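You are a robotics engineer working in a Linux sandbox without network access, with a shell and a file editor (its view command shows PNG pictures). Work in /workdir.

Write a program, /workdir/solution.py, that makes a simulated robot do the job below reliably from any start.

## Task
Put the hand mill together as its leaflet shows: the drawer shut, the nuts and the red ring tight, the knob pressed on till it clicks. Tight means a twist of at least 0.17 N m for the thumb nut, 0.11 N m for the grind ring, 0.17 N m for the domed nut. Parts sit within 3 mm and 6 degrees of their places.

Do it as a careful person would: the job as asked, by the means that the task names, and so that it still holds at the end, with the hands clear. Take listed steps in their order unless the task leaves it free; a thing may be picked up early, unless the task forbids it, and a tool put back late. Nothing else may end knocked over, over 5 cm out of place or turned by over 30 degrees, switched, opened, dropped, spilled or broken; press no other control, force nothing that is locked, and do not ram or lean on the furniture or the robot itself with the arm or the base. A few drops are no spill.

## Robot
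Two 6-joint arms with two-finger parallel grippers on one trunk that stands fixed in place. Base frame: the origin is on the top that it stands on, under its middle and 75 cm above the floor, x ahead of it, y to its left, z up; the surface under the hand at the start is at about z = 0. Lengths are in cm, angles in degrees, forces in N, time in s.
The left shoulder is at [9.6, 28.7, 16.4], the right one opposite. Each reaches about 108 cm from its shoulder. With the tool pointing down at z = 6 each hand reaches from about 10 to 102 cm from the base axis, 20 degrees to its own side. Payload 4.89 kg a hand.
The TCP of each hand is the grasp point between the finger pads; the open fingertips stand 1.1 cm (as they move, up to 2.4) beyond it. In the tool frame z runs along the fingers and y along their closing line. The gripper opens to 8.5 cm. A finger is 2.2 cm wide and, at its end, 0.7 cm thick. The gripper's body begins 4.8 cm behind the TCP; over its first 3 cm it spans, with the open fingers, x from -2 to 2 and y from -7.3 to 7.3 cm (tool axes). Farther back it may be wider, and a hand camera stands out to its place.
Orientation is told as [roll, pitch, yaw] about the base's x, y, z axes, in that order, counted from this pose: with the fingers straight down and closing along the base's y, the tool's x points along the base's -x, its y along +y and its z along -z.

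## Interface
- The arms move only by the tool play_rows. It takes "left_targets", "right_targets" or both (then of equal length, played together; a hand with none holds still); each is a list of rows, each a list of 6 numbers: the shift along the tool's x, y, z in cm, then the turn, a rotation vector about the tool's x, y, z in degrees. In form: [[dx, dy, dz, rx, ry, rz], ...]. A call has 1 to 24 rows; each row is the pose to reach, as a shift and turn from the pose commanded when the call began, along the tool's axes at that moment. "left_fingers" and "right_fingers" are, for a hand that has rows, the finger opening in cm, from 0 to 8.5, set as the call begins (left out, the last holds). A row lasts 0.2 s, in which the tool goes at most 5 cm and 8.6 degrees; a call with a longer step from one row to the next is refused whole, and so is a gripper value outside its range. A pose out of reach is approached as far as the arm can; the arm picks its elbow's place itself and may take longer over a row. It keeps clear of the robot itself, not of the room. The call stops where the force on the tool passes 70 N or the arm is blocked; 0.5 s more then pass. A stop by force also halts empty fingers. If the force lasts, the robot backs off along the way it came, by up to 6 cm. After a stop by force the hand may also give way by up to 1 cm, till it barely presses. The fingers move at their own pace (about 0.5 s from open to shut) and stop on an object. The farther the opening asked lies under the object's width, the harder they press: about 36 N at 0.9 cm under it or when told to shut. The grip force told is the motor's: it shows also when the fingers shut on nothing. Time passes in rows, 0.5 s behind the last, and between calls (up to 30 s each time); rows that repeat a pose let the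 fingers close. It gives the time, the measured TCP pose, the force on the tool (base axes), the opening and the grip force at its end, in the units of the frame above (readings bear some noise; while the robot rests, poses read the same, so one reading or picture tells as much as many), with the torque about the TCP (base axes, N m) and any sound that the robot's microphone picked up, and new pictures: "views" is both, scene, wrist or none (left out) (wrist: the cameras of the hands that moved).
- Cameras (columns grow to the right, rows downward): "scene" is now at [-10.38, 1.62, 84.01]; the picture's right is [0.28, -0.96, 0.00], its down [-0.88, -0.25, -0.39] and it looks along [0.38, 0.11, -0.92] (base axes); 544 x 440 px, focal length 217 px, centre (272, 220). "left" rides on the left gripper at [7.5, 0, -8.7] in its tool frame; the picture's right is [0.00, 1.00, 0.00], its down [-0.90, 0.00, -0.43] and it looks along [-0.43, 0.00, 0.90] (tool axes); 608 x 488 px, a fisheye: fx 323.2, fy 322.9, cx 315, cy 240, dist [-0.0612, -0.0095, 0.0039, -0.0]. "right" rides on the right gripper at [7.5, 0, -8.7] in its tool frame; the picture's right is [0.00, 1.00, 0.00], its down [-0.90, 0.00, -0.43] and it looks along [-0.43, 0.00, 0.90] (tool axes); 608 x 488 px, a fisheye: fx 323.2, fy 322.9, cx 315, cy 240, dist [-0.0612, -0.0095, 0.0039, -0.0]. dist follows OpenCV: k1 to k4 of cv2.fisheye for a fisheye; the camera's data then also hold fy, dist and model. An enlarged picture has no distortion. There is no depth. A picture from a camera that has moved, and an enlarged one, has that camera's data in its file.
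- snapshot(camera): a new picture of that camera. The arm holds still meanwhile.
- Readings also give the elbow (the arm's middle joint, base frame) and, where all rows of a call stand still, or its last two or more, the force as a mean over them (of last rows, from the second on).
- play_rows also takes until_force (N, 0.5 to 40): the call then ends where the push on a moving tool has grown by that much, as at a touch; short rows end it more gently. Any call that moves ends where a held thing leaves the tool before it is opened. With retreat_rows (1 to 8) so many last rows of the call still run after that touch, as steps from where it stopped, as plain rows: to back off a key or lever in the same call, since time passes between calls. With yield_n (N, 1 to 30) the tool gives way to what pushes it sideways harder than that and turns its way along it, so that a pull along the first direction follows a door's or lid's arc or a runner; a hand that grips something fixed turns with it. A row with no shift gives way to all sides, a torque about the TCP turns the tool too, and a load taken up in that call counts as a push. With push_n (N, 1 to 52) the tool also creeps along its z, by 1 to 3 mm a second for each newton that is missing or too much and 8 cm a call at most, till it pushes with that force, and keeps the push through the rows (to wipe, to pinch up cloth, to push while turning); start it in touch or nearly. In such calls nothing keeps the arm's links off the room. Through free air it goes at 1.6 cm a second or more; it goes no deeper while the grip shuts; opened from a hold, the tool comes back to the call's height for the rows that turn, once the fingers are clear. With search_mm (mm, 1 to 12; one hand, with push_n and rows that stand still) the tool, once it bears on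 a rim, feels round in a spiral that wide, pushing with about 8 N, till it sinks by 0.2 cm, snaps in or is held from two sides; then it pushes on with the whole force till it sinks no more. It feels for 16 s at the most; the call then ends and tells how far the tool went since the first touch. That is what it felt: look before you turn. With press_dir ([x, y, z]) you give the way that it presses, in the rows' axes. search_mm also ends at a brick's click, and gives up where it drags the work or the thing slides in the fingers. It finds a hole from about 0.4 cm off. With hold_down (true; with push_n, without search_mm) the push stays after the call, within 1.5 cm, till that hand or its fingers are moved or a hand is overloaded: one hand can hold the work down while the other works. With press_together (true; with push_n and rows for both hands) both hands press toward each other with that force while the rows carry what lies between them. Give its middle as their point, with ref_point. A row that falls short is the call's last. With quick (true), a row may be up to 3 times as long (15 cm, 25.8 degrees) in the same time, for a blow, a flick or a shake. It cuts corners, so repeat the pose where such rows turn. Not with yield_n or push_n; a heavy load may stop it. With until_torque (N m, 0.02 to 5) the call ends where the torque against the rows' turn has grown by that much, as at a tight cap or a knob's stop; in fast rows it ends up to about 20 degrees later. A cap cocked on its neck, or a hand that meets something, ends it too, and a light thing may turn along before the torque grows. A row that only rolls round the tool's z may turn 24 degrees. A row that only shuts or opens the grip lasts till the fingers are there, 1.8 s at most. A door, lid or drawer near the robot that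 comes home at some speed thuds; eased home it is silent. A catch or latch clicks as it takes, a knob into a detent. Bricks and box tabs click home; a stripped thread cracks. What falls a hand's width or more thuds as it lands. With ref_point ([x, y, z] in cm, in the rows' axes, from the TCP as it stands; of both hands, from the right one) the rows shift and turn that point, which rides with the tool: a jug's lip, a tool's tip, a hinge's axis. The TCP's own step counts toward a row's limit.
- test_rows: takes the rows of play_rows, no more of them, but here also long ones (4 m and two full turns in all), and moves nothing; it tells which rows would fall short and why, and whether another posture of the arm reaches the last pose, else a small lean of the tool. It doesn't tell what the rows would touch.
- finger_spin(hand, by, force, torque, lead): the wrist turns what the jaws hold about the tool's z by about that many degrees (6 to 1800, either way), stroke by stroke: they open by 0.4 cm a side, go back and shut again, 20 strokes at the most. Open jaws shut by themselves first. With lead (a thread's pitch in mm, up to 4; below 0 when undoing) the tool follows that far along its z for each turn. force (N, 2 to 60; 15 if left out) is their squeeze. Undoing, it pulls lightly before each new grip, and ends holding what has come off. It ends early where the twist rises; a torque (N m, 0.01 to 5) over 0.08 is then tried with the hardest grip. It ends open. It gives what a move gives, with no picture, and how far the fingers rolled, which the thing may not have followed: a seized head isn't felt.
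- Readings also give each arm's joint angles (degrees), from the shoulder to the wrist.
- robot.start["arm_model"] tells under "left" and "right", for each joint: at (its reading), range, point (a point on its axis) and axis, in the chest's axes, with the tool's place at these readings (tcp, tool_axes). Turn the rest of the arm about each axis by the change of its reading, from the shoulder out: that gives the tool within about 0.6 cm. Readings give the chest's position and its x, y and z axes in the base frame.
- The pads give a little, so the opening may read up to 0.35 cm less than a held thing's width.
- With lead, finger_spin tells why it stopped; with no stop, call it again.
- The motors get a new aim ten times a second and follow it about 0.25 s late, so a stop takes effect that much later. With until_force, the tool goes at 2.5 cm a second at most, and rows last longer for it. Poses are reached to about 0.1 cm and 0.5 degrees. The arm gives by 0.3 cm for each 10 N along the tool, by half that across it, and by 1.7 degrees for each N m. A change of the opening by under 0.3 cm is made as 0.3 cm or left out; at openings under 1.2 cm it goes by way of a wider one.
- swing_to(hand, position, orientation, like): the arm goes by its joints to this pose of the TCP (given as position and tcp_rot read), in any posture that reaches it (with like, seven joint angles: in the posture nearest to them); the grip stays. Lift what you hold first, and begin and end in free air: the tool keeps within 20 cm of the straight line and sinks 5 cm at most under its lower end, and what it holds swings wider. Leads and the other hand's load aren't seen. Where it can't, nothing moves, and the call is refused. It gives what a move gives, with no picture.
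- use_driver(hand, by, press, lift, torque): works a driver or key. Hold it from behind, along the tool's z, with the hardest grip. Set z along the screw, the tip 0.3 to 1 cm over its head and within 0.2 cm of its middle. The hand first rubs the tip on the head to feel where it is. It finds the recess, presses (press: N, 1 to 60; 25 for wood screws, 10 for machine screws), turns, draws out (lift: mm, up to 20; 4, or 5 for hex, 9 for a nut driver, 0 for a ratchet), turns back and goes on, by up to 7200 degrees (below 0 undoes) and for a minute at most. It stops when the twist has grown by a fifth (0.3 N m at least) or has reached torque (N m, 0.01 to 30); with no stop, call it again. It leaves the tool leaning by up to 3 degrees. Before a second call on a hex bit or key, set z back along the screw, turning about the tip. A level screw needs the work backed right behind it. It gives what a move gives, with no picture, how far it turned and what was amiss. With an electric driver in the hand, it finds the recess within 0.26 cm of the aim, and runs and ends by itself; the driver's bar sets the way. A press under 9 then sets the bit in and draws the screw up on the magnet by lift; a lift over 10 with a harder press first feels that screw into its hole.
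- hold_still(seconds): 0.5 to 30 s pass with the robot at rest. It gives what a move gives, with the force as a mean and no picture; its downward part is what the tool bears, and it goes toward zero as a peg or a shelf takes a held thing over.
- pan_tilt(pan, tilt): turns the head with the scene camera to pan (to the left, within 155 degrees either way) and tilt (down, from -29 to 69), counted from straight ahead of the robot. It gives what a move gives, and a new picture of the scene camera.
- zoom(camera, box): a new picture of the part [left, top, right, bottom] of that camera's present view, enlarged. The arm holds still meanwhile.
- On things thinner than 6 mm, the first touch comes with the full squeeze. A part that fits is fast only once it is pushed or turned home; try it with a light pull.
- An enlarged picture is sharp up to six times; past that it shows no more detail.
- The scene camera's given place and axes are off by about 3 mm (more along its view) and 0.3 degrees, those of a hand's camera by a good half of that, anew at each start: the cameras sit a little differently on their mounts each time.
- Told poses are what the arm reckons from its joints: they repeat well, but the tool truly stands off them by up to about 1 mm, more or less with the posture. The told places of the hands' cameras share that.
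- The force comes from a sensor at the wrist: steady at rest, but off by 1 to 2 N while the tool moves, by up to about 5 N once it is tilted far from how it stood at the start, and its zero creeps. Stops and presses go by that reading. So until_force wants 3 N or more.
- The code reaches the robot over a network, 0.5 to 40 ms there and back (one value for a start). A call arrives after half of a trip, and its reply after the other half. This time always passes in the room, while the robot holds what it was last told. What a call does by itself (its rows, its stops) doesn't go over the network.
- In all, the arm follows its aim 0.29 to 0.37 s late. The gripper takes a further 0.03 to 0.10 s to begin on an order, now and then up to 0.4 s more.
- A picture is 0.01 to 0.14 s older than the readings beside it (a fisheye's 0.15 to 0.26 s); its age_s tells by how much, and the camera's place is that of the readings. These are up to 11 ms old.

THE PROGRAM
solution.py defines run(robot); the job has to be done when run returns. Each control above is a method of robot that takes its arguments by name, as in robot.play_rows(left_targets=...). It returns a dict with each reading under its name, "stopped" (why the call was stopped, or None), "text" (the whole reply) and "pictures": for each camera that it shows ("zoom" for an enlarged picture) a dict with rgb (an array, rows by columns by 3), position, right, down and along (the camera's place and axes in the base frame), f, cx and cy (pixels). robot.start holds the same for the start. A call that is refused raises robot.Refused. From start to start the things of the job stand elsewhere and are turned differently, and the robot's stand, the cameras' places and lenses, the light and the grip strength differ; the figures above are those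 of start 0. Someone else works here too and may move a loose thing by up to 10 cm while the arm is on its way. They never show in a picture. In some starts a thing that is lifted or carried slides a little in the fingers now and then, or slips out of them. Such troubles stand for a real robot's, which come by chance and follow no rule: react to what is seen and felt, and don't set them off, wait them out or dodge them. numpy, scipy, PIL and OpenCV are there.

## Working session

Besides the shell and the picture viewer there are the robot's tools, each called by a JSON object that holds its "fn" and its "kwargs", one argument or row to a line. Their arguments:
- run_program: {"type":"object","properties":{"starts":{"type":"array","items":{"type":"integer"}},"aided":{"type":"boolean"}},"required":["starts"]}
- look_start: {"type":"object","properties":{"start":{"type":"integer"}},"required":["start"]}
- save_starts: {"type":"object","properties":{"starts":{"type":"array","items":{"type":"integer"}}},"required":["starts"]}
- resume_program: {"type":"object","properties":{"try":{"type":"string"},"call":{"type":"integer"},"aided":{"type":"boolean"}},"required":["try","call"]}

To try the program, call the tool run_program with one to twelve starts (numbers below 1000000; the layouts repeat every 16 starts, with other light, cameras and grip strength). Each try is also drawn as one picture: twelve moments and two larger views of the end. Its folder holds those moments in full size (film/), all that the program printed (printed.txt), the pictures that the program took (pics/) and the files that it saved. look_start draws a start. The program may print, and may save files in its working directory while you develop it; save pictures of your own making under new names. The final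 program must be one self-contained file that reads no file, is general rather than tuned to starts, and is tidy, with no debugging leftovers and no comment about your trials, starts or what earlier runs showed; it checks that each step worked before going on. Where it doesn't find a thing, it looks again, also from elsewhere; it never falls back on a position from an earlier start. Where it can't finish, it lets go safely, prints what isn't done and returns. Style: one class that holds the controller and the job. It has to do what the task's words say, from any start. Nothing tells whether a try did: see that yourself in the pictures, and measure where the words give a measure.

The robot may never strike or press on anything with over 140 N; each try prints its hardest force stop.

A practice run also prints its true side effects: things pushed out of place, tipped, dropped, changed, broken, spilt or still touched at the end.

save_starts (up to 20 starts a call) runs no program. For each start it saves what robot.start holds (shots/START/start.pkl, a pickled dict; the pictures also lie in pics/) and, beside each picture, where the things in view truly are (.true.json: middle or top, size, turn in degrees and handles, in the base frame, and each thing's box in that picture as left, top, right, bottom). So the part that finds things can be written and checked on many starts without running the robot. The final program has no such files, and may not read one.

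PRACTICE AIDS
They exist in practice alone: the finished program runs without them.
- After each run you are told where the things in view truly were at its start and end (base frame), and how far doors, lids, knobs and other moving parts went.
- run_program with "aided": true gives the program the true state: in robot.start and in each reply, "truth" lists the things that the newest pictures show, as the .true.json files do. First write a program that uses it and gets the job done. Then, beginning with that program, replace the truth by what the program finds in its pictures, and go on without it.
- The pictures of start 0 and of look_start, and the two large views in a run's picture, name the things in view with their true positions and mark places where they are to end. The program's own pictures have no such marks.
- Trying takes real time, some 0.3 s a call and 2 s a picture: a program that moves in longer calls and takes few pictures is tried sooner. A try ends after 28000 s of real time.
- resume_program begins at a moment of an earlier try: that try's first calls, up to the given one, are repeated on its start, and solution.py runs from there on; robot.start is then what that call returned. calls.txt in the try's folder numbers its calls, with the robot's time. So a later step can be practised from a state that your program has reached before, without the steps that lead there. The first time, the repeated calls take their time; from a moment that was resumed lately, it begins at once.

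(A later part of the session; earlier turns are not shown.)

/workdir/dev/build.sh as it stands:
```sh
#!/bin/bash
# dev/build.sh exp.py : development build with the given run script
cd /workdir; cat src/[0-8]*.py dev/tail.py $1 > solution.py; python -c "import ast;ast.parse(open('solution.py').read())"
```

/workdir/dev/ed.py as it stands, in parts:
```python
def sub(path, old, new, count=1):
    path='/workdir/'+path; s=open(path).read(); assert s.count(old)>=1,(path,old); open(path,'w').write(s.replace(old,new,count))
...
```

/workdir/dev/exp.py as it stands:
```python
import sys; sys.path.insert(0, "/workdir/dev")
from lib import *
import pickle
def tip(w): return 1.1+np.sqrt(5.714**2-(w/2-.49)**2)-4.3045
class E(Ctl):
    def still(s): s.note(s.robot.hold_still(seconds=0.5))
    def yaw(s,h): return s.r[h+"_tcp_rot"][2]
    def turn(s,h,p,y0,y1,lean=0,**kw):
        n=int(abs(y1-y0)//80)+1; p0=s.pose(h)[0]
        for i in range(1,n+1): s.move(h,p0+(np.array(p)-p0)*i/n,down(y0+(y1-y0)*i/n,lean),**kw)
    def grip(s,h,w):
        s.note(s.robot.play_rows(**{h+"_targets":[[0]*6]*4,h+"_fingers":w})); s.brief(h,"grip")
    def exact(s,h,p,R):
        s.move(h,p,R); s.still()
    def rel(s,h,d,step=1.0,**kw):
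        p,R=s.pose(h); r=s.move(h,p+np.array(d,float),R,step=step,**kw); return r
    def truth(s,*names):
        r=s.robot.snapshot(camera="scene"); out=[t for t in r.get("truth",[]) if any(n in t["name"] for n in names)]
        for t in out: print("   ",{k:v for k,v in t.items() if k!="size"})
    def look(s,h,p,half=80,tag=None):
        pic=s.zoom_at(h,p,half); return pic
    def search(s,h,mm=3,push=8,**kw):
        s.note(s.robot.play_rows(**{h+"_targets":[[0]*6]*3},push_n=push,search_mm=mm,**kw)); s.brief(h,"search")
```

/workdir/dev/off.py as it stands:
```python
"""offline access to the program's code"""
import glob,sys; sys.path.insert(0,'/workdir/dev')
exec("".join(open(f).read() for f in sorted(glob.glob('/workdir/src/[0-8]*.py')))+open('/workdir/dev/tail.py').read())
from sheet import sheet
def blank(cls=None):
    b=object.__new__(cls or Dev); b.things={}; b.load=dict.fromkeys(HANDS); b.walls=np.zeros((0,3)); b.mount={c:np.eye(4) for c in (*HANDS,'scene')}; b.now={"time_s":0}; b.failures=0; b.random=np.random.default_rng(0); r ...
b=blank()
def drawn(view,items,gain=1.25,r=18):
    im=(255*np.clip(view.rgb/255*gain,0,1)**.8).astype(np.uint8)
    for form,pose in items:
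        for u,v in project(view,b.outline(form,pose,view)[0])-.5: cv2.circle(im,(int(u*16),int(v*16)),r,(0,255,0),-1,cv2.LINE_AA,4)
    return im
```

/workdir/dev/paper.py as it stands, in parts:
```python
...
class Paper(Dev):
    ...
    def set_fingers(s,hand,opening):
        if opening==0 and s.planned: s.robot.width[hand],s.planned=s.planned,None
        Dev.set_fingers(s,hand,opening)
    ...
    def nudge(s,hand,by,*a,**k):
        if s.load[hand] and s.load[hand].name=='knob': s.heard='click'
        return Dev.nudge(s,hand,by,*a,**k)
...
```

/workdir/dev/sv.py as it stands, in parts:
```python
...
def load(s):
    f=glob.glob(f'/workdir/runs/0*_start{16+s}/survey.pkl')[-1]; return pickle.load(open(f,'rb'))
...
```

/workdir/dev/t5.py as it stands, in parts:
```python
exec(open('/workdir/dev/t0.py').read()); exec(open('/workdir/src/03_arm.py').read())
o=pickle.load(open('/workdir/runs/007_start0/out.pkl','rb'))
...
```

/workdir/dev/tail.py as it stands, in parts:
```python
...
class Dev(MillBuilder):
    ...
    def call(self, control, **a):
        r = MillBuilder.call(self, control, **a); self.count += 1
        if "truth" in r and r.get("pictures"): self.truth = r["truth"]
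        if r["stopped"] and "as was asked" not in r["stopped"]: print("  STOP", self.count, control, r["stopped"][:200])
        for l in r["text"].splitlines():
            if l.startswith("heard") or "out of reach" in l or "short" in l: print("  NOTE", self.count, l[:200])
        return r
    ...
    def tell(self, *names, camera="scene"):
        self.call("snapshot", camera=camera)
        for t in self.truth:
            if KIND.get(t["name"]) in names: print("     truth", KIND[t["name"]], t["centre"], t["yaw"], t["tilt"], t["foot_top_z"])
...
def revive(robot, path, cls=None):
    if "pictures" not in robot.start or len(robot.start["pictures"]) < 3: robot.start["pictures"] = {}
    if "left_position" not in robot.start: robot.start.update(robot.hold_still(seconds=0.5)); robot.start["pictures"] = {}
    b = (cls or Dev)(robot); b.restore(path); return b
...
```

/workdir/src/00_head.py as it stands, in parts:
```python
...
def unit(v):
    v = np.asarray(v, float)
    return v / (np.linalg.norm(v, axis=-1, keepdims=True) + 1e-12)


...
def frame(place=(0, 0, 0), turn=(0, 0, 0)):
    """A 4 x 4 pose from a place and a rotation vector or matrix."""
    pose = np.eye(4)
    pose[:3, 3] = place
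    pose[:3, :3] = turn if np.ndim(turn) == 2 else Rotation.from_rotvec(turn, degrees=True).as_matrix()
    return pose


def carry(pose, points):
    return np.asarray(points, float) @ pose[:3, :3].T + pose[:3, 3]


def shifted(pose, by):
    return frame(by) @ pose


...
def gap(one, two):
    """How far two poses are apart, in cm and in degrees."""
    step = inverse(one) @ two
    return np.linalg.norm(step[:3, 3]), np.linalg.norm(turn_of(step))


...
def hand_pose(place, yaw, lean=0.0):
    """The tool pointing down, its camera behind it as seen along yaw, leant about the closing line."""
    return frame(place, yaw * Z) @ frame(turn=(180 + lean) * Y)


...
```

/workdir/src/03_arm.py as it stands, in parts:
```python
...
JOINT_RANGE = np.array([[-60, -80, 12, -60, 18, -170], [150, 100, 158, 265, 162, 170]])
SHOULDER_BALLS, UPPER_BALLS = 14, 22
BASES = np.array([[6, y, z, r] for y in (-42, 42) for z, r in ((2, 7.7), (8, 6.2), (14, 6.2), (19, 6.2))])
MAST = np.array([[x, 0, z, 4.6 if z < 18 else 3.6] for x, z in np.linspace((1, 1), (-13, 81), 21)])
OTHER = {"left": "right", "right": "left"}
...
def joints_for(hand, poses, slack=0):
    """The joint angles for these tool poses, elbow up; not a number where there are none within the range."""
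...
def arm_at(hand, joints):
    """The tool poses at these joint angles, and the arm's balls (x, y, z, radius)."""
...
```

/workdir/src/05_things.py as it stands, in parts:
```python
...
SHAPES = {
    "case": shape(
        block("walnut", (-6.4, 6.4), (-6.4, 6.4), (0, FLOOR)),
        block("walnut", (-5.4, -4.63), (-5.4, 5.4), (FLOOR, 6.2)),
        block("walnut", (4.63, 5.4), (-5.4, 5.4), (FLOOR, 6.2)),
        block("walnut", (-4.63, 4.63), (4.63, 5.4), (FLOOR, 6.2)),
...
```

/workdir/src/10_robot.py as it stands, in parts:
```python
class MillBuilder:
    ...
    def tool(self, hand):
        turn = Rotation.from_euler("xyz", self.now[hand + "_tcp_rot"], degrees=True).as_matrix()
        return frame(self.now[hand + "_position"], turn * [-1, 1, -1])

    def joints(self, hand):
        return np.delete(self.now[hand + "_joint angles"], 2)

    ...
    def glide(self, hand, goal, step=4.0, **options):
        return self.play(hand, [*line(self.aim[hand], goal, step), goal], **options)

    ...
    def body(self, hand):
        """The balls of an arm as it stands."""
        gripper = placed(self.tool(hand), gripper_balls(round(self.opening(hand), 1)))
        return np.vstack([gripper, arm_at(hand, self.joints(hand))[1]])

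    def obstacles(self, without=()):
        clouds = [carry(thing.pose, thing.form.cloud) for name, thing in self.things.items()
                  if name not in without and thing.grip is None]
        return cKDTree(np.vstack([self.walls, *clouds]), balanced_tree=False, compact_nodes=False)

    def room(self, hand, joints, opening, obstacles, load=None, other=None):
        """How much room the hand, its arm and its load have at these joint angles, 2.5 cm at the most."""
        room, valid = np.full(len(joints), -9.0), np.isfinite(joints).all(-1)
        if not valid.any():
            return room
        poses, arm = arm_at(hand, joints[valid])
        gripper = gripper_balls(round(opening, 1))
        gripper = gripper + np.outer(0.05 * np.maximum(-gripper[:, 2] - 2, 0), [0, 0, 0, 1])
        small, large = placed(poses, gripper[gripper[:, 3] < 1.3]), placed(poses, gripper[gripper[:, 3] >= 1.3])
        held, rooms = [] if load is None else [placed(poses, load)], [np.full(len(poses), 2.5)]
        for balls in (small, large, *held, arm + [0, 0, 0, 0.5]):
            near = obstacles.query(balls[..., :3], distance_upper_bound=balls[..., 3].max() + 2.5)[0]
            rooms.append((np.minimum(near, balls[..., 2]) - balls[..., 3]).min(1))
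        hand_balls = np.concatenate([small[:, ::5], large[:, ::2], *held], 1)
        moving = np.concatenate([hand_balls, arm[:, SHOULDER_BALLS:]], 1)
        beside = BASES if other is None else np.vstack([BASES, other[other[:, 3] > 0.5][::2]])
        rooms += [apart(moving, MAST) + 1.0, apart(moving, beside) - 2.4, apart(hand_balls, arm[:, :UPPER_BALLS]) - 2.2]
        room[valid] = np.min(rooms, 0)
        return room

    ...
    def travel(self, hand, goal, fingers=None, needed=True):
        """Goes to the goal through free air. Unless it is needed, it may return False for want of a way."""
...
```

```bash
cd /workdir; cat > dev/e13.py <<'E'

def run(robot):
    b = revive(robot, "053_start141/state_9.pkl")
    b.aim["left"] = b.tool("left")
    def report():
        r = b.now; _, arm = arm_at("left", b.joints("left")); c = carry(b.things["spindle"].pose, SHAPES["spindle"].cloud)
        d = np.linalg.norm(arm[:, None, :3] - c, axis=-1) - arm[:, None, 3]
        print(r["left_position"], r["left_tcp_rot"], r["left_joint angles"], r["left_elbow"], r["left_ft_force"], "d %.2f" % d.min(), [l for l in r["text"].splitlines() if "hardest" in l or "block" in l])
    report(); b.tell("spindle", "case", "knob")
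    b.call("zoom", camera="scene", box=[250, 130, 350, 230])
    start = b.tool("left")
    for k in range(1, 7):
        b.glide("left", shifted(start, -0.3 * k * Z), 0.3); report()
    b.tell("spindle", "case", "knob")
    b.call("zoom", camera="scene", box=[250, 130, 350, 230])
E
dev/build.sh dev/e13.py
```

```text
(no output)
```

{"fn": "resume_program", "kwargs": {
  "try": "056_start141",
  "call": 441,
  "aided": true
}}

```text
start 141: the program ran to its end; ended at 1091 s after 10 calls; force stops 0; side effects: mill spindle is still touched; mill knob is still touched; picture: runs/057_start141/film.png
truly, at the start (base frame, cm): mill case middle [36.7, 10.9, 6.9], turned 178.0 degrees; grounds drawer middle [16.2, 28.5, 1.9], turned 48.0 degrees; mill spindle middle [45.5, -20.9, 6.8], turned -79.0 degrees; cone burr middle [38.3, 26.3, 0.9], turned -123.0 degrees; ring burr middle [23.7, 40.6, 0.9], turned 49.0 degrees; bean hopper middle [15.0, 7.8, 2.1], turned -65.0 degrees; bearing bridge middle [37.8, 35.3, 0.9], turned 131.0 degrees; mill spring middle [47.9, 21.3, 0.6], turned 56.0 degrees; spring collar middle [21.4, -23.8, 0.4], turned 9.0 degrees; mill crank middle [18.6, -4.4, 1.1], turned -34.0 degrees; thumb nut middle [38.4, -29.4, 0.7], turned -99.0 degrees; thumb nut middle [47.9, 2.7, 0.7], turned 177.0 degrees; grind ring middle [50.2, 27.3, 0.7], turned 77.0 degrees; domed nut middle [35.0, -20.8, 2.3], turned -21.0 degrees; crank knob middle [19.0, -17.5, 1.5], turned -89.0 degrees; pizza box lid flap middle [38.5, 58.5, 0.2], turned to 0.0 degrees (shut 90.0, open 0.0)
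truly, at the end (base frame, cm): mill case middle [36.7, 10.5, 6.9], turned 177.0 degrees; mill spindle middle [36.7, 10.5, 11.8], turned -48.0 degrees; cone burr middle [36.7, 10.5, 7.5], turned -116.0 degrees; ring burr middle [36.7, 10.5, 7.5], turned -18.0 degrees; bean hopper middle [36.7, 10.6, 9.7], turned -33.0 degrees; bearing bridge middle [24.1, 18.0, 0.9], turned 60.0 degrees; mill spring middle [47.9, 21.3, 0.6], turned 56.0 degrees; spring collar middle [21.4, -23.8, 0.4], turned 9.0 degrees; mill crank middle [18.6, -4.4, 1.1], turned -34.0 degrees; thumb nut middle [46.0, -28.0, 0.7], turned -115.0 degrees; thumb nut middle [47.9, 2.7, 0.7], turned 177.0 degrees; grind ring middle [17.9, 7.8, 0.7], turned 92.0 degrees; domed nut middle [35.0, -20.8, 2.3], turned -21.0 degrees; crank knob middle [24.1, -16.4, 1.7], turned -128.0 degrees; mill parts board middle [38.6, -14.2, 1.1], turned -79.0 degrees; tap bonnet middle [32.0, -55.0, 2.4], turned -90.0 degrees
truly, parts that move: pizza box lid flap turns from 90 (shut) to 0 (open) degrees: 0 at the start, 0 to 0 on the way, 0 at the end
[24.74, -15.48, 4.27] [0.1, -30.2, -140.2] [46.9, 26.5, 0.0, 111.0, 135.8, 59.9, -93.7] [18.49, 27.67, 54.4] [0.7, 0.0, -0.2] d 2.93 []
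     truth case [36.7, 10.5, 6.9] 177.0 0 [0.0, 13.7]
     truth spindle [36.7, 10.5, 11.8] -48.0 0 [5.4, 18.2]
     truth knob [23.9, -16.2, 2.9] -128.0 4 [1.3, 4.5]
[24.76, -15.48, 3.95] [0.1, -30.2, -140.1] [46.9, 26.9, 0.0, 111.1, 136.2, 59.9, -93.6] [18.6, 27.51, 54.3] [0.5, 0.2, -0.2] d 2.58 []
[24.77, -15.46, 3.64] [0.1, -30.2, -140.1] [46.9, 27.2, 0.0, 111.2, 136.6, 59.9, -93.6] [18.8, 27.29, 54.2] [0.5, 0.7, -0.2] d 2.31 []
[24.76, -15.48, 3.43] [0.1, -30.2, -140.1] [46.9, 27.4, 0.0, 111.3, 136.9, 59.9, -93.6] [18.9, 27.2, 54.11] [0.4, 0.3, -0.3] d 2.11 []
[24.76, -15.49, 3.05] [0.1, -30.2, -140.1] [46.9, 27.9, 0.0, 111.4, 137.5, 59.9, -93.6] [19.0, 27.01, 53.99] [0.1, 0.5, -0.2] d 1.69 []
[24.88, -15.65, 3.04] [0.5, -30.1, -140.4] [47.0, 28.0, 0.0, 111.3, 137.9, 59.9, -93.6] [19.11, 26.9, 53.9] [-0.2, 0.9, -0.2] d 1.69 []
[24.92, -15.72, 3.03] [0.9, -30.1, -140.6] [47.0, 28.0, 0.0, 111.4, 138.4, 59.9, -93.6] [19.11, 26.9, 53.9] [-0.1, 0.8, -0.3] d 1.64 ['hardest press of base, trunk or arm so far: 58 N']
     truth case [36.7, 10.5, 6.9] 177.0 0 [0.0, 13.7]
     truth spindle [36.7, 10.5, 11.8] -48.0 0 [5.4, 18.2]
     truth knob [24.1, -16.4, 1.7] -128.0 3 [0.1, 3.3]
```

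```bash
cd /workdir; ls runs/057_start141/pics; cat > /tmp/t.py <<'E'
exec(open('/workdir/dev/off.py').read())
import glob
f=sorted(glob.glob('/workdir/runs/057_start141/pics/*zoom*.png'))[-1]; J=json.load(open(f[:-4]+'.json')); print(J)
E
python /tmp/t.py | cut -c1-700; python - <<'E'
import pickle
s=pickle.load(open('/workdir/shots/0/start.pkl','rb')) if __import__('os').path.exists('/workdir/shots/0/start.pkl') else None
print(s and {k:v for k,v in s['arm_model'].items() if k=='left'})
E
```

```text
495_scene.json
495_scene.png
496_zoom.json
496_zoom.png
503_scene.json
503_scene.png
504_zoom.json
504_zoom.png
{'position': [-10.33, 1.52, 84.08], 'right': [0.2587, -0.966, 0.0], 'down': [-0.8825, -0.2364, -0.4066], 'along': [0.3927, 0.1052, -0.9136], 'f': 1043.3, 'cx': 148.8, 'cy': 396.0, 'age_s': 0.084}
{'left': {'at': [-15.11, 2.31, 0.0, 93.83, 96.13, 90.03, -15.05], 'range': [[-170.0, 170.0], [-95.0, 112.0], [0.0, 0.0], [2.0, 164.0], [-66.0, 273.0], [-170.0, 170.0], [-175.0, 175.0]], 'point': [[6.0, 42.0, 0.0], [9.6, 28.68, 0.0], [9.6, 28.68, 0.0], [7.84, 41.77, 42.47], [45.46, 51.93, 38.28], [48.77, 39.67, 38.28], [58.43, 42.28, 28.28]], 'axis': [[0.0, 0.0, -1.0], [-0.2606, 0.9654, 0.0], [0.0, 0.0, 0.0], [-0.2606, 0.9654, 0.0], [0.2606, -0.9654, 0.0], [0.9654, 0.2606, -0.0001], [0.0002, -0.0004, 1.0]], 'slides': [False, False, False, False, False, False, False], 'tcp': [58.42, 42.28, 14.07], 'tool_axes': [[-1.0, -0.001, 0.0002], [-0.001, 1.0, 0.0004], [-0.0002, 0.0004, -1.0]]}}
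```

View /workdir/runs/057_start141/pics/504_zoom.png

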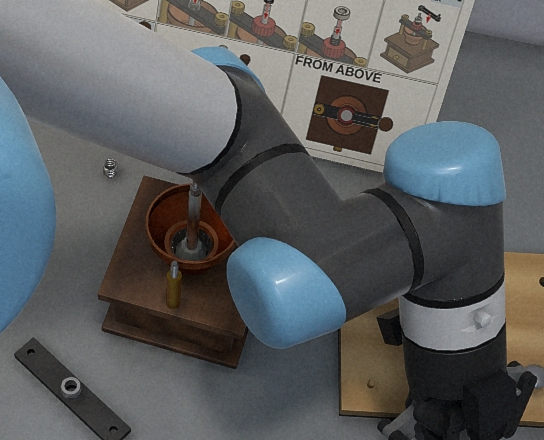

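```bash
cd /workdir; cat > dev/e13.py <<'E'

def run(robot):
    b = revive(robot, "053_start141/state_9.pkl"); h = "left"
    b.aim[h] = b.tool(h); b.set_fingers(h, 4); b.nudge(h, 10 * Z); b.set_fingers(h, 1)
    tip = np.array([36.7, 10.5, 18.2]); rng = np.random.default_rng(1)
    rest = b.obstacles(["spindle"])
    def dist(j):
        arm = arm_at(h, j)[1]; d = np.linalg.norm(arm[:, :3] - tip, axis=-1) - arm[:, 3]; return d.min(), d.argmin(), arm
    def pose_for(i):
        for _ in range(3000):
            p = hand_pose((25, 0, 10), rng.uniform(0, 360), rng.uniform(-100, 100)) @ frame(turn=rng.uniform(0, 360) * Z)
            for _ in range(8):
                j = joints_for(h, p[None])[0]
                if not np.isfinite(j).all(): break
                arm = arm_at(h, j)[1]; p = shifted(p, tip + (arm[i, 3] + 3.6) * Z - arm[i, :3])
            else:
                js = joints_for(h, [p, shifted(p, -4.2 * Z)])
                if np.isfinite(js).all() and abs(dist(js[0])[0] - 3.6) < (1.3 if i < 42 else .4) and b.room(h, js, 1, rest, None, b.body("right")).min() > 1.0: return p
    for i in (42, 42, 39, 43, 43, 46, 49, 49, 50, 50, 53, 55, 56, 58, 60):
        p = pose_for(i)
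        if p is None: print(i, "no pose"); continue
        try: b.travel(h, p)
        except Exception as e: print(i, e); continue
        for k in range(1, 15):
            goal = shifted(p, -0.3 * k * Z); b.glide(h, goal, 0.3)
            if gap(goal, b.tool(h))[0] > 0.2 or gap(goal, b.tool(h))[1] > 0.6: break
        d, n, arm = dist(b.joints(h))
        along = unit(arm[42, :3] - arm[30, :3]); side = unit(arm[49, :3] - arm[43, :3]); out = unit(arm[55, :3] - arm[50, :3]); z = unit(arm[60, :3] - arm[56, :3])
        r = tip - arm[n, :3]
        print(i, k, f"d {d:.2f} ball {n} along/side/out/z", np.array([r @ along, r @ side, r @ out, r @ z]), "tool F", b.now["left_ft_force"], [l[-30:] for l in b.now["text"].splitlines() if "hardest" in l])
        b.glide(h, shifted(p, 2 * Z))
    b.tell("spindle", "case")
E
dev/build.sh dev/e13.py
```

```text
(no output)
```

{"fn": "resume_program", "kwargs": {
  "try": "056_start141",
  "call": 441,
  "aided": true
}}

```text
start 141: the program ran to its end; ended at 1420 s after 211 calls; force stops 0; side effects: none; picture: runs/058_start141/film.png
truly, at the start (base frame, cm): mill case middle [36.7, 10.9, 6.9], turned 178.0 degrees; grounds drawer middle [16.2, 28.5, 1.9], turned 48.0 degrees; mill spindle middle [45.5, -20.9, 6.8], turned -79.0 degrees; cone burr middle [38.3, 26.3, 0.9], turned -123.0 degrees; ring burr middle [23.7, 40.6, 0.9], turned 49.0 degrees; bean hopper middle [15.0, 7.8, 2.1], turned -65.0 degrees; bearing bridge middle [37.8, 35.3, 0.9], turned 131.0 degrees; mill spring middle [47.9, 21.3, 0.6], turned 56.0 degrees; spring collar middle [21.4, -23.8, 0.4], turned 9.0 degrees; mill crank middle [18.6, -4.4, 1.1], turned -34.0 degrees; thumb nut middle [38.4, -29.4, 0.7],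 turned -99.0 degrees; thumb nut middle [47.9, 2.7, 0.7], turned 177.0 degrees; grind ring middle [50.2, 27.3, 0.7], turned 77.0 degrees; domed nut middle [35.0, -20.8, 2.3], turned -21.0 degrees; crank knob middle [19.0, -17.5, 1.5], turned -89.0 degrees; pizza box lid flap middle [38.5, 58.5, 0.2], turned to 0.0 degrees (shut 90.0, open 0.0)
truly, at the end (base frame, cm): mill case middle [36.7, 10.5, 6.9], turned 177.0 degrees; mill spindle middle [36.7, 10.5, 11.8], turned -48.0 degrees; cone burr middle [36.7, 10.5, 7.5], turned -116.0 degrees; ring burr middle [36.7, 10.5, 7.5], turned -18.0 degrees; bean hopper middle [36.7, 10.6, 9.7], turned -33.0 degrees; bearing bridge middle [24.1, 18.0, 0.9], turned 60.0 degrees; mill spring middle [47.9, 21.3, 0.6], turned 56.0 degrees; spring collar middle [21.4, -23.8, 0.4], turned 9.0 degrees; mill crank middle [18.6, -4.4, 1.1], turned -34.0 degrees; thumb nut middle [46.0, -28.0, 0.7], turned -115.0 degrees; thumb nut middle [47.9, 2.7, 0.7], turned 177.0 degrees; grind ring middle [17.9, 7.8, 0.7], turned 92.0 degrees; domed nut middle [35.0, -20.8, 2.3], turned -21.0 degrees; crank knob middle [19.0, -17.1, 1.5], turned -34.0 degrees; mill parts board middle [38.6, -14.2, 1.1], turned -79.0 degrees; hand mill leaflet middle [64.2, 12.9, 13.3], turned -91.0 degrees
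truly, parts that move: pizza box lid flap turns from 90 (shut) to 0 (open) degrees: 0 at the start, 0 to 0 on the way, 0 at the end; pizza box right lid wing turns from 90 (shut) to 0 (open) degrees: 0 at the start, 0 to 0 on the way, 0 at the end
42 6 d 1.98 ball 42 along/side/out/z [ 5.02 -0.06 -3.76  5.2 ] tool F [0.0, -0.3, -2.0] []
42 6 d 2.02 ball 42 along/side/out/z [ 5.01 -0.06 -5.57  3.47] tool F [1.8, 1.0, -3.0] []
39 no pose
43 8 d 1.55 ball 43 along/side/out/z [ 4.58  0.11  5.91 -0.63] tool F [-2.8, -1.7, 2.0] ['ase, trunk or arm so far: 48 N']
43 7 d 1.59 ball 43 along/side/out/z [ 4.65  0.03 -2.83  3.23] tool F [-1.4, -1.2, -0.5] ['ase, trunk or arm so far: 48 N']
46 14 d -0.47 ball 46 along/side/out/z [ 3.14 -0.04 -1.36  1.66] tool F [1.9, 1.3, -1.9] ['ase, trunk or arm so far: 48 N']
49 14 d -0.58 ball 49 along/side/out/z [ 3.26 -0.04  0.68  2.27] tool F [1.1, 1.0, -1.4] ['ase, trunk or arm so far: 48 N']
49 14 d -0.39 ball 49 along/side/out/z [ 3.23  0.03 -0.57  1.89] tool F [-2.8, -2.6, 1.3] ['ase, trunk or arm so far: 48 N']
50 14 d -0.24 ball 50 along/side/out/z [ 3.14  0.07 -2.41  2.65] tool F [1.9, 1.3, -2.7] ['ase, trunk or arm so far: 48 N']
50 14 d -0.46 ball 50 along/side/out/z [ 3.06  0.   -1.82  2.02] tool F [2.0, 1.6, -2.1] ['ase, trunk or arm so far: 48 N']
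53 14 d -0.65 ball 53 along/side/out/z [ 3.26  0.   -0.04  1.96] tool F [2.0, 1.0, -1.5] ['ase, trunk or arm so far: 48 N']
55 14 d -0.50 ball 55 along/side/out/z [ 2.47  0.    3.89 -0.21] tool F [-1.3, -1.0, 1.2] ['ase, trunk or arm so far: 48 N']
56 14 d -0.52 ball 56 along/side/out/z [ 2.35 -0.06  3.68 -0.02] tool F [0.3, 0.2, -0.1] ['ase, trunk or arm so far: 48 N']
58 14 d -0.42 ball 58 along/side/out/z [ 2.37 -0.06  3.5   1.23] tool F [-3.5, -2.8, 2.4] ['ase, trunk or arm so far: 48 N']
60 14 d -0.41 ball 60 along/side/out/z [2.12 0.   3.72 0.74] tool F [-1.9, -1.4, 4.2] ['ase, trunk or arm so far: 48 N']
     truth case [36.7, 10.5, 6.9] 177.0 0 [0.0, 13.7]
     truth spindle [36.7, 10.5, 11.8] -48.0 0 [5.4, 18.2]
```

```bash
cd /workdir; python - <<'E'
import sys; sys.path.insert(0,'/workdir/dev')
from ed import *
sub('src/03_arm.py','SHOULDER_BALLS, UPPER_BALLS = 14, 22\n','SHOULDER_BALLS, UPPER_BALLS = 14, 22\nARM_BERTH = np.outer(np.repeat((0.9, 2.3, 0.5), (29, 14, 18)), (0, 0, 0, 1))  # upper arm, forearm, wrist\n')
sub('src/10_robot.py','arm + [0, 0, 0, 0.5]):','arm + ARM_BERTH):')
E
grep -n "arm_at\|self.body(" src/*.py | cut -c1-170; cat dev/paper.py
```

```text
src/03_arm.py:35:def arm_at(hand, joints):
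src/03_arm.py:98:    pose, arm = arm_at(hand, np.array([pan, -10, 84, 74, 90, pan]))
src/10_robot.py:71:        return np.vstack([gripper, arm_at(hand, self.joints(hand))[1]])
src/10_robot.py:83:        poses, arm = arm_at(hand, joints[valid])
src/10_robot.py:125:        obstacles, other, load = self.obstacles(), self.body(OTHER[hand]), self.carried(hand)
src/10_robot.py:133:            places = placed(arm_at(hand, np.vstack([way, *(end[0] for end in ends)]))[0], marks)
src/10_robot.py:157:                cost += 8 * np.sum(self.over_mill(hand, arm_at(hand, way)[0]))
src/10_robot.py:170:        poses, rows = arm_at(hand, way)[0], [self.aim[hand]]
src/20_fit.py:8:        balls = np.vstack([self.body("left"), self.body("right"), BASES, MAST[:4]])
src/20_fit.py:172:                balls = np.vstack([arm_at(hand, joints)[1], other, BASES, MAST[:4]])
src/20_fit.py:198:                room = self.room(hand, joints_for(hand, [pose]), 8.5, self.obstacles(), None, self.body(OTHER[hand]))[0]
src/40_grip.py:85:                         self.body(OTHER[hand]))
src/50_mount.py:22:        obstacles, other, best, lowest = self.obstacles(), self.body(OTHER[hand]), None, np.inf
src/55_screw.py:87:        start, span = self.sweep(hand, name, self.body(OTHER[hand]))
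src/55_screw.py:115:                arm = np.vstack([placed(pose, gripper_balls(2.6)), arm_at(OTHER[hand], joints[0])[1]])
"""the whole job on the kinematic mock, with perception replaced by the truth and many random disturbances"""
exec(open('/workdir/dev/off.py').read())
from mock import Mock
class Paper(Dev):
    world=None; rate=0.3; doom=None
    def trace(s,*a,**k): pass
    def keep(s,*a,**k): pass
    def judge(s,*a): pass
    def brief(s,*a): pass
    def skip(s,n,what):
        if n<2: return True
        s.say("STEP",n,what); s.step=n; s.save(f"{s.tag}_{n}")
    def save(s,tag):
        pickle.dump(({k:v for k,v in s.__dict__.items() if k not in('robot','lens')},{k:v for k,v in vars(s.robot).items() if k in('now','pose','width')}),open(f'/tmp/paper/{tag}.pkl','wb'))
    def picture(s,camera,points=None):
        P=s.tool(camera)@HAND_CAMERA if camera in HANDS else s.lens[camera].pose
        return Record(camera=camera,pose=P,told=P,tool=P@inverse(HAND_CAMERA))
    def fit(s,form,pose,*a,**k): return pose,0.9
    def likeliest(s,form,poses,*a,**k): return [poses[len(poses)//2]]
    def check_hold(s,hand): pass
    def fit_case(s,views,g): return views
    def overview(s,*a):
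        for h in HANDS: s.park(h)
    def candidates(s,name,*a,**k): return [s.world[name]] if name in s.world else [s.things.get('case').pose]
    def tumbled(s,*a): return []
    def search_seat(s,*a): pass
    def search_table(s):
        for n in CLARITY:
            if n not in s.things: s.find(n,[s.world[n]])
    def recognise(s,name,views,guess): return Record(pose=tidied(kind_of(name),s.world[name]),credit=1,lead=1)
    def agreement(s,form,pose,*a): return [-gap(pose,s.things['case'].pose@DRAWER_SHUT@frame(-s.out*Y))[0]]
    def drawer_gap(s,hand):
        o=Dev.drawer_gap(s,hand); s.out=0; return o
    def let_go(s,hand,play=.7):
        t=s.load[hand]; s.robot.width[hand]=0; Dev.let_go(s,hand,play)
        if t.name!='case' and t.name not in s.fallen: s.world[t.name]=s.rested(t.kind,t.pose)
        s.fallen.discard(t.name)
    def rested(s,kind,P):
        if P[2,3]>5.3 and tilt_of(P)<5: return P
        tilt=min((t for t in tilts_of(kind) if kind not in BANDS or kind=='spindle' or abs(t[0]) in(0,180,*sides_of(kind))),key=lambda t:np.linalg.norm(frame(turn=t)[2,:3]-P[2,:3]) if kind not in BANDS else abs(t[0]-tilt_of(P))+25*(t[0]%180>0)*(abs(t[0]-tilt_of(P))>5))
        c=carry(P,SHAPES[kind].middle); yaw=yaw_of(tidied(kind,P)) if kind!='spindle' else np.degrees(np.arctan2(P[1,2],P[0,2]))+90
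        return resting(kind,tilt,yaw,(*c[:2],float(s.support(c,'board'))))
    def spot(s,name,near,radius,tilts):
        kind=kind_of(name); B=s.things['board']
        cloud=np.vstack([carry(s.world.get(n,t.pose) if not t.fitted else t.pose,t.form.cloud[::3]) for n,t in s.things.items() if n not in(name,'board') and t.grip is None]+[MAST[0,:3]+6*heading(np.arange(0,360,15))]+[BASES[k,:3]+9*heading(np.arange(0,360,15)) for k in(0,4)])
        tree=cKDTree(cloud[cloud[:,2]<8,:2])
        for _ in range(200):
            c=near+s.dice.uniform(.2,1)*radius*heading(s.dice.uniform(0,360)); h=float(s.support(c,'board'))
            P=resting(kind,tilts[s.dice.integers(len(tilts))],s.dice.uniform(0,360),(*c[:2],h)); C=carry(P,SHAPES[kind].cloud[::3])
            if tree.query(C[:,:2])[0].min()>s.gapmin and (s.support(C,'board',0 if h else .5)==h).all() and C[:,0].min()>5 and C[:,1].min()>B.pose[1,3]-21 and C[:,0].max()<58: return P
    def lower(s,hand,goal):
        s.glide(hand,goal@inverse(s.load[hand].grip),1.0); return 0.0
    def take(s,thing,plan):
        n=thing.name
        if n!='case' and n not in s.moved and not(n=='spindle' and tilt_of(thing.pose)<5) and s.dice.random()<s.rate:
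            s.moved.add(n); P=s.spot(n,thing.pose[:3,3],10,[(0,0,0)] if n!='spindle' else tilts_of(n))
            if P is not None:
                s.park(OTHER[plan.hand]); s.travel(plan.hand,shifted(plan.take,6.5*Z),plan.opening)
                s.say("MOVED",n,show(P)); s.world[n]=P; s.forget(thing); raise RuntimeError("(moved)")
        s.robot.width[plan.hand]=0; s.planned=plan.grip.width
        Dev.take(s,thing,plan)
        if n!='case' and n not in s.dropped and s.dice.random()<s.rate*.6: s.dropped.add(n); s.doom=s.dice.integers(2,20)
    planned=None
    def set_fingers(s,hand,opening):
        if opening==0 and s.planned: s.robot.width[hand],s.planned=s.planned,None
        Dev.set_fingers(s,hand,opening)
    def play(s,hand,poses,fingers=None,**o):
        if s.doom and s.load[hand] and len(poses)>5:
            k,s.doom=min(s.doom,len(poses)-3),None; t=s.load[hand]
            Dev.play(s,hand,poses[:k],fingers)
            tilts=[x for x in tilts_of(t.kind) if t.kind not in BANDS or t.kind=='spindle' or x[0] in(0,180,*sides_of(t.kind))]
            P=s.spot(t.name,s.tool(hand)[:3,3],9,tilts)
            if P is None: return Dev.play(s,hand,poses[k:],fingers,**o)
            s.say("DROP",t.name,show(P)); s.world[t.name]=P; s.fallen.add(t.name); s.robot.width[hand]=0
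            return "(dropped)"
        return Dev.play(s,hand,poses,fingers,**o)
    def screw(s,hand,thing,start,span):
        w=BANDS[thing.kind][1]; first=hand_pose(thing.pose[:3,3]+(.5+fingertip(w))*Z,start)
        s.travel(hand,shifted(first,2.5*Z),w+.8); s.glide(hand,first,.8); s.roll(hand,span,23); s.roll(hand,-span,23)
        thing.pose[2,3]=PLACES[thing.name][1]; s.back_out(hand)
    def square_spindle(s):
        s.robot.width={h:.7 for h in HANDS}
        try: Dev.square_spindle(s)
        finally: s.robot.width={h:0 for h in HANDS}
    def sits(s,name,least):
        ok=s.look(carry(s.things[name].pose,s.things[name].form.corners),22+s.things[name].form.size,[name]); return bool(ok)
    def nudge(s,hand,by,*a,**k):
        if s.load[hand] and s.load[hand].name=='knob': s.heard='click'
        return Dev.nudge(s,hand,by,*a,**k)
def job(seed):
    m=Mock(globals(),seed); b=Paper(m); b.tag=seed; b.dice=np.random.default_rng(seed); b.seed(seed); b.out=4.9; b.gapmin=b.dice.choice([.3,1,2])
    T=json.load(open(f"/workdir/dev/truth/{seed%16}.json"))
    b.world={n:b.rested(t.kind,t.pose) if n!='spindle' else t.pose for n,t in b.things.items() if n in CLARITY}; b.moved,b.dropped,b.fallen=set(),set(),set()
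    for n in CLARITY:
        if n not in b.world: b.world[n]=b.spot(n,np.array([35,0,0]),20,[(0,0,0)])
        b.things[n]=new_thing(n,b.world[n])
    c=b.things['case']; c.pose=frame(b.dice.normal(0,.4,3)*[1,1,0])@c.pose@frame(turn=b.dice.normal(0,4)*Z)
    b.fence(); t=time.process_time()
    out,sys.stdout=sys.stdout,open(f'/tmp/paper/{seed}.txt','w')
    try:
        for h in HANDS: b.park(h)
        b.build()
    except Exception: traceback.print_exc(file=sys.stdout)
    sys.stdout.close(); sys.stdout=out
    L=[l.strip()[14:70] if l.startswith('try') else l.strip()[:90] for l in open(f'/tmp/paper/{seed}.txt') if (l.startswith(('trying','Stopped','   MOCK')) or 'Error' in l) and '(moved)' not in l and '(dropped)' not in l]
    print(seed,seed%16,f'{time.process_time()-t:.0f}s',len(b.moved),len(b.dropped),'step',b.step,[f'{len(list(g))}x {k}' for k,g in itertools.groupby(L)][:8],flush=True)
def revive_paper(seed,step):
    m=Mock(globals(),seed); b=Paper(m); d,r=pickle.load(open(f'/tmp/paper/{seed}_{step}.pkl','rb')); b.__dict__.update(d); vars(m).update(r); b.now=m.reply(); b.save=lambda tag:None
    for t in b.things.values(): t.form=SHAPES[t.kind]
    return b
if __name__=='__main__' and sys.argv[1:2] and sys.argv[1].isdigit():
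    os.makedirs('/tmp/paper',exist_ok=True)
    for seed in range(*map(int,sys.argv[1:])): job(seed)
```

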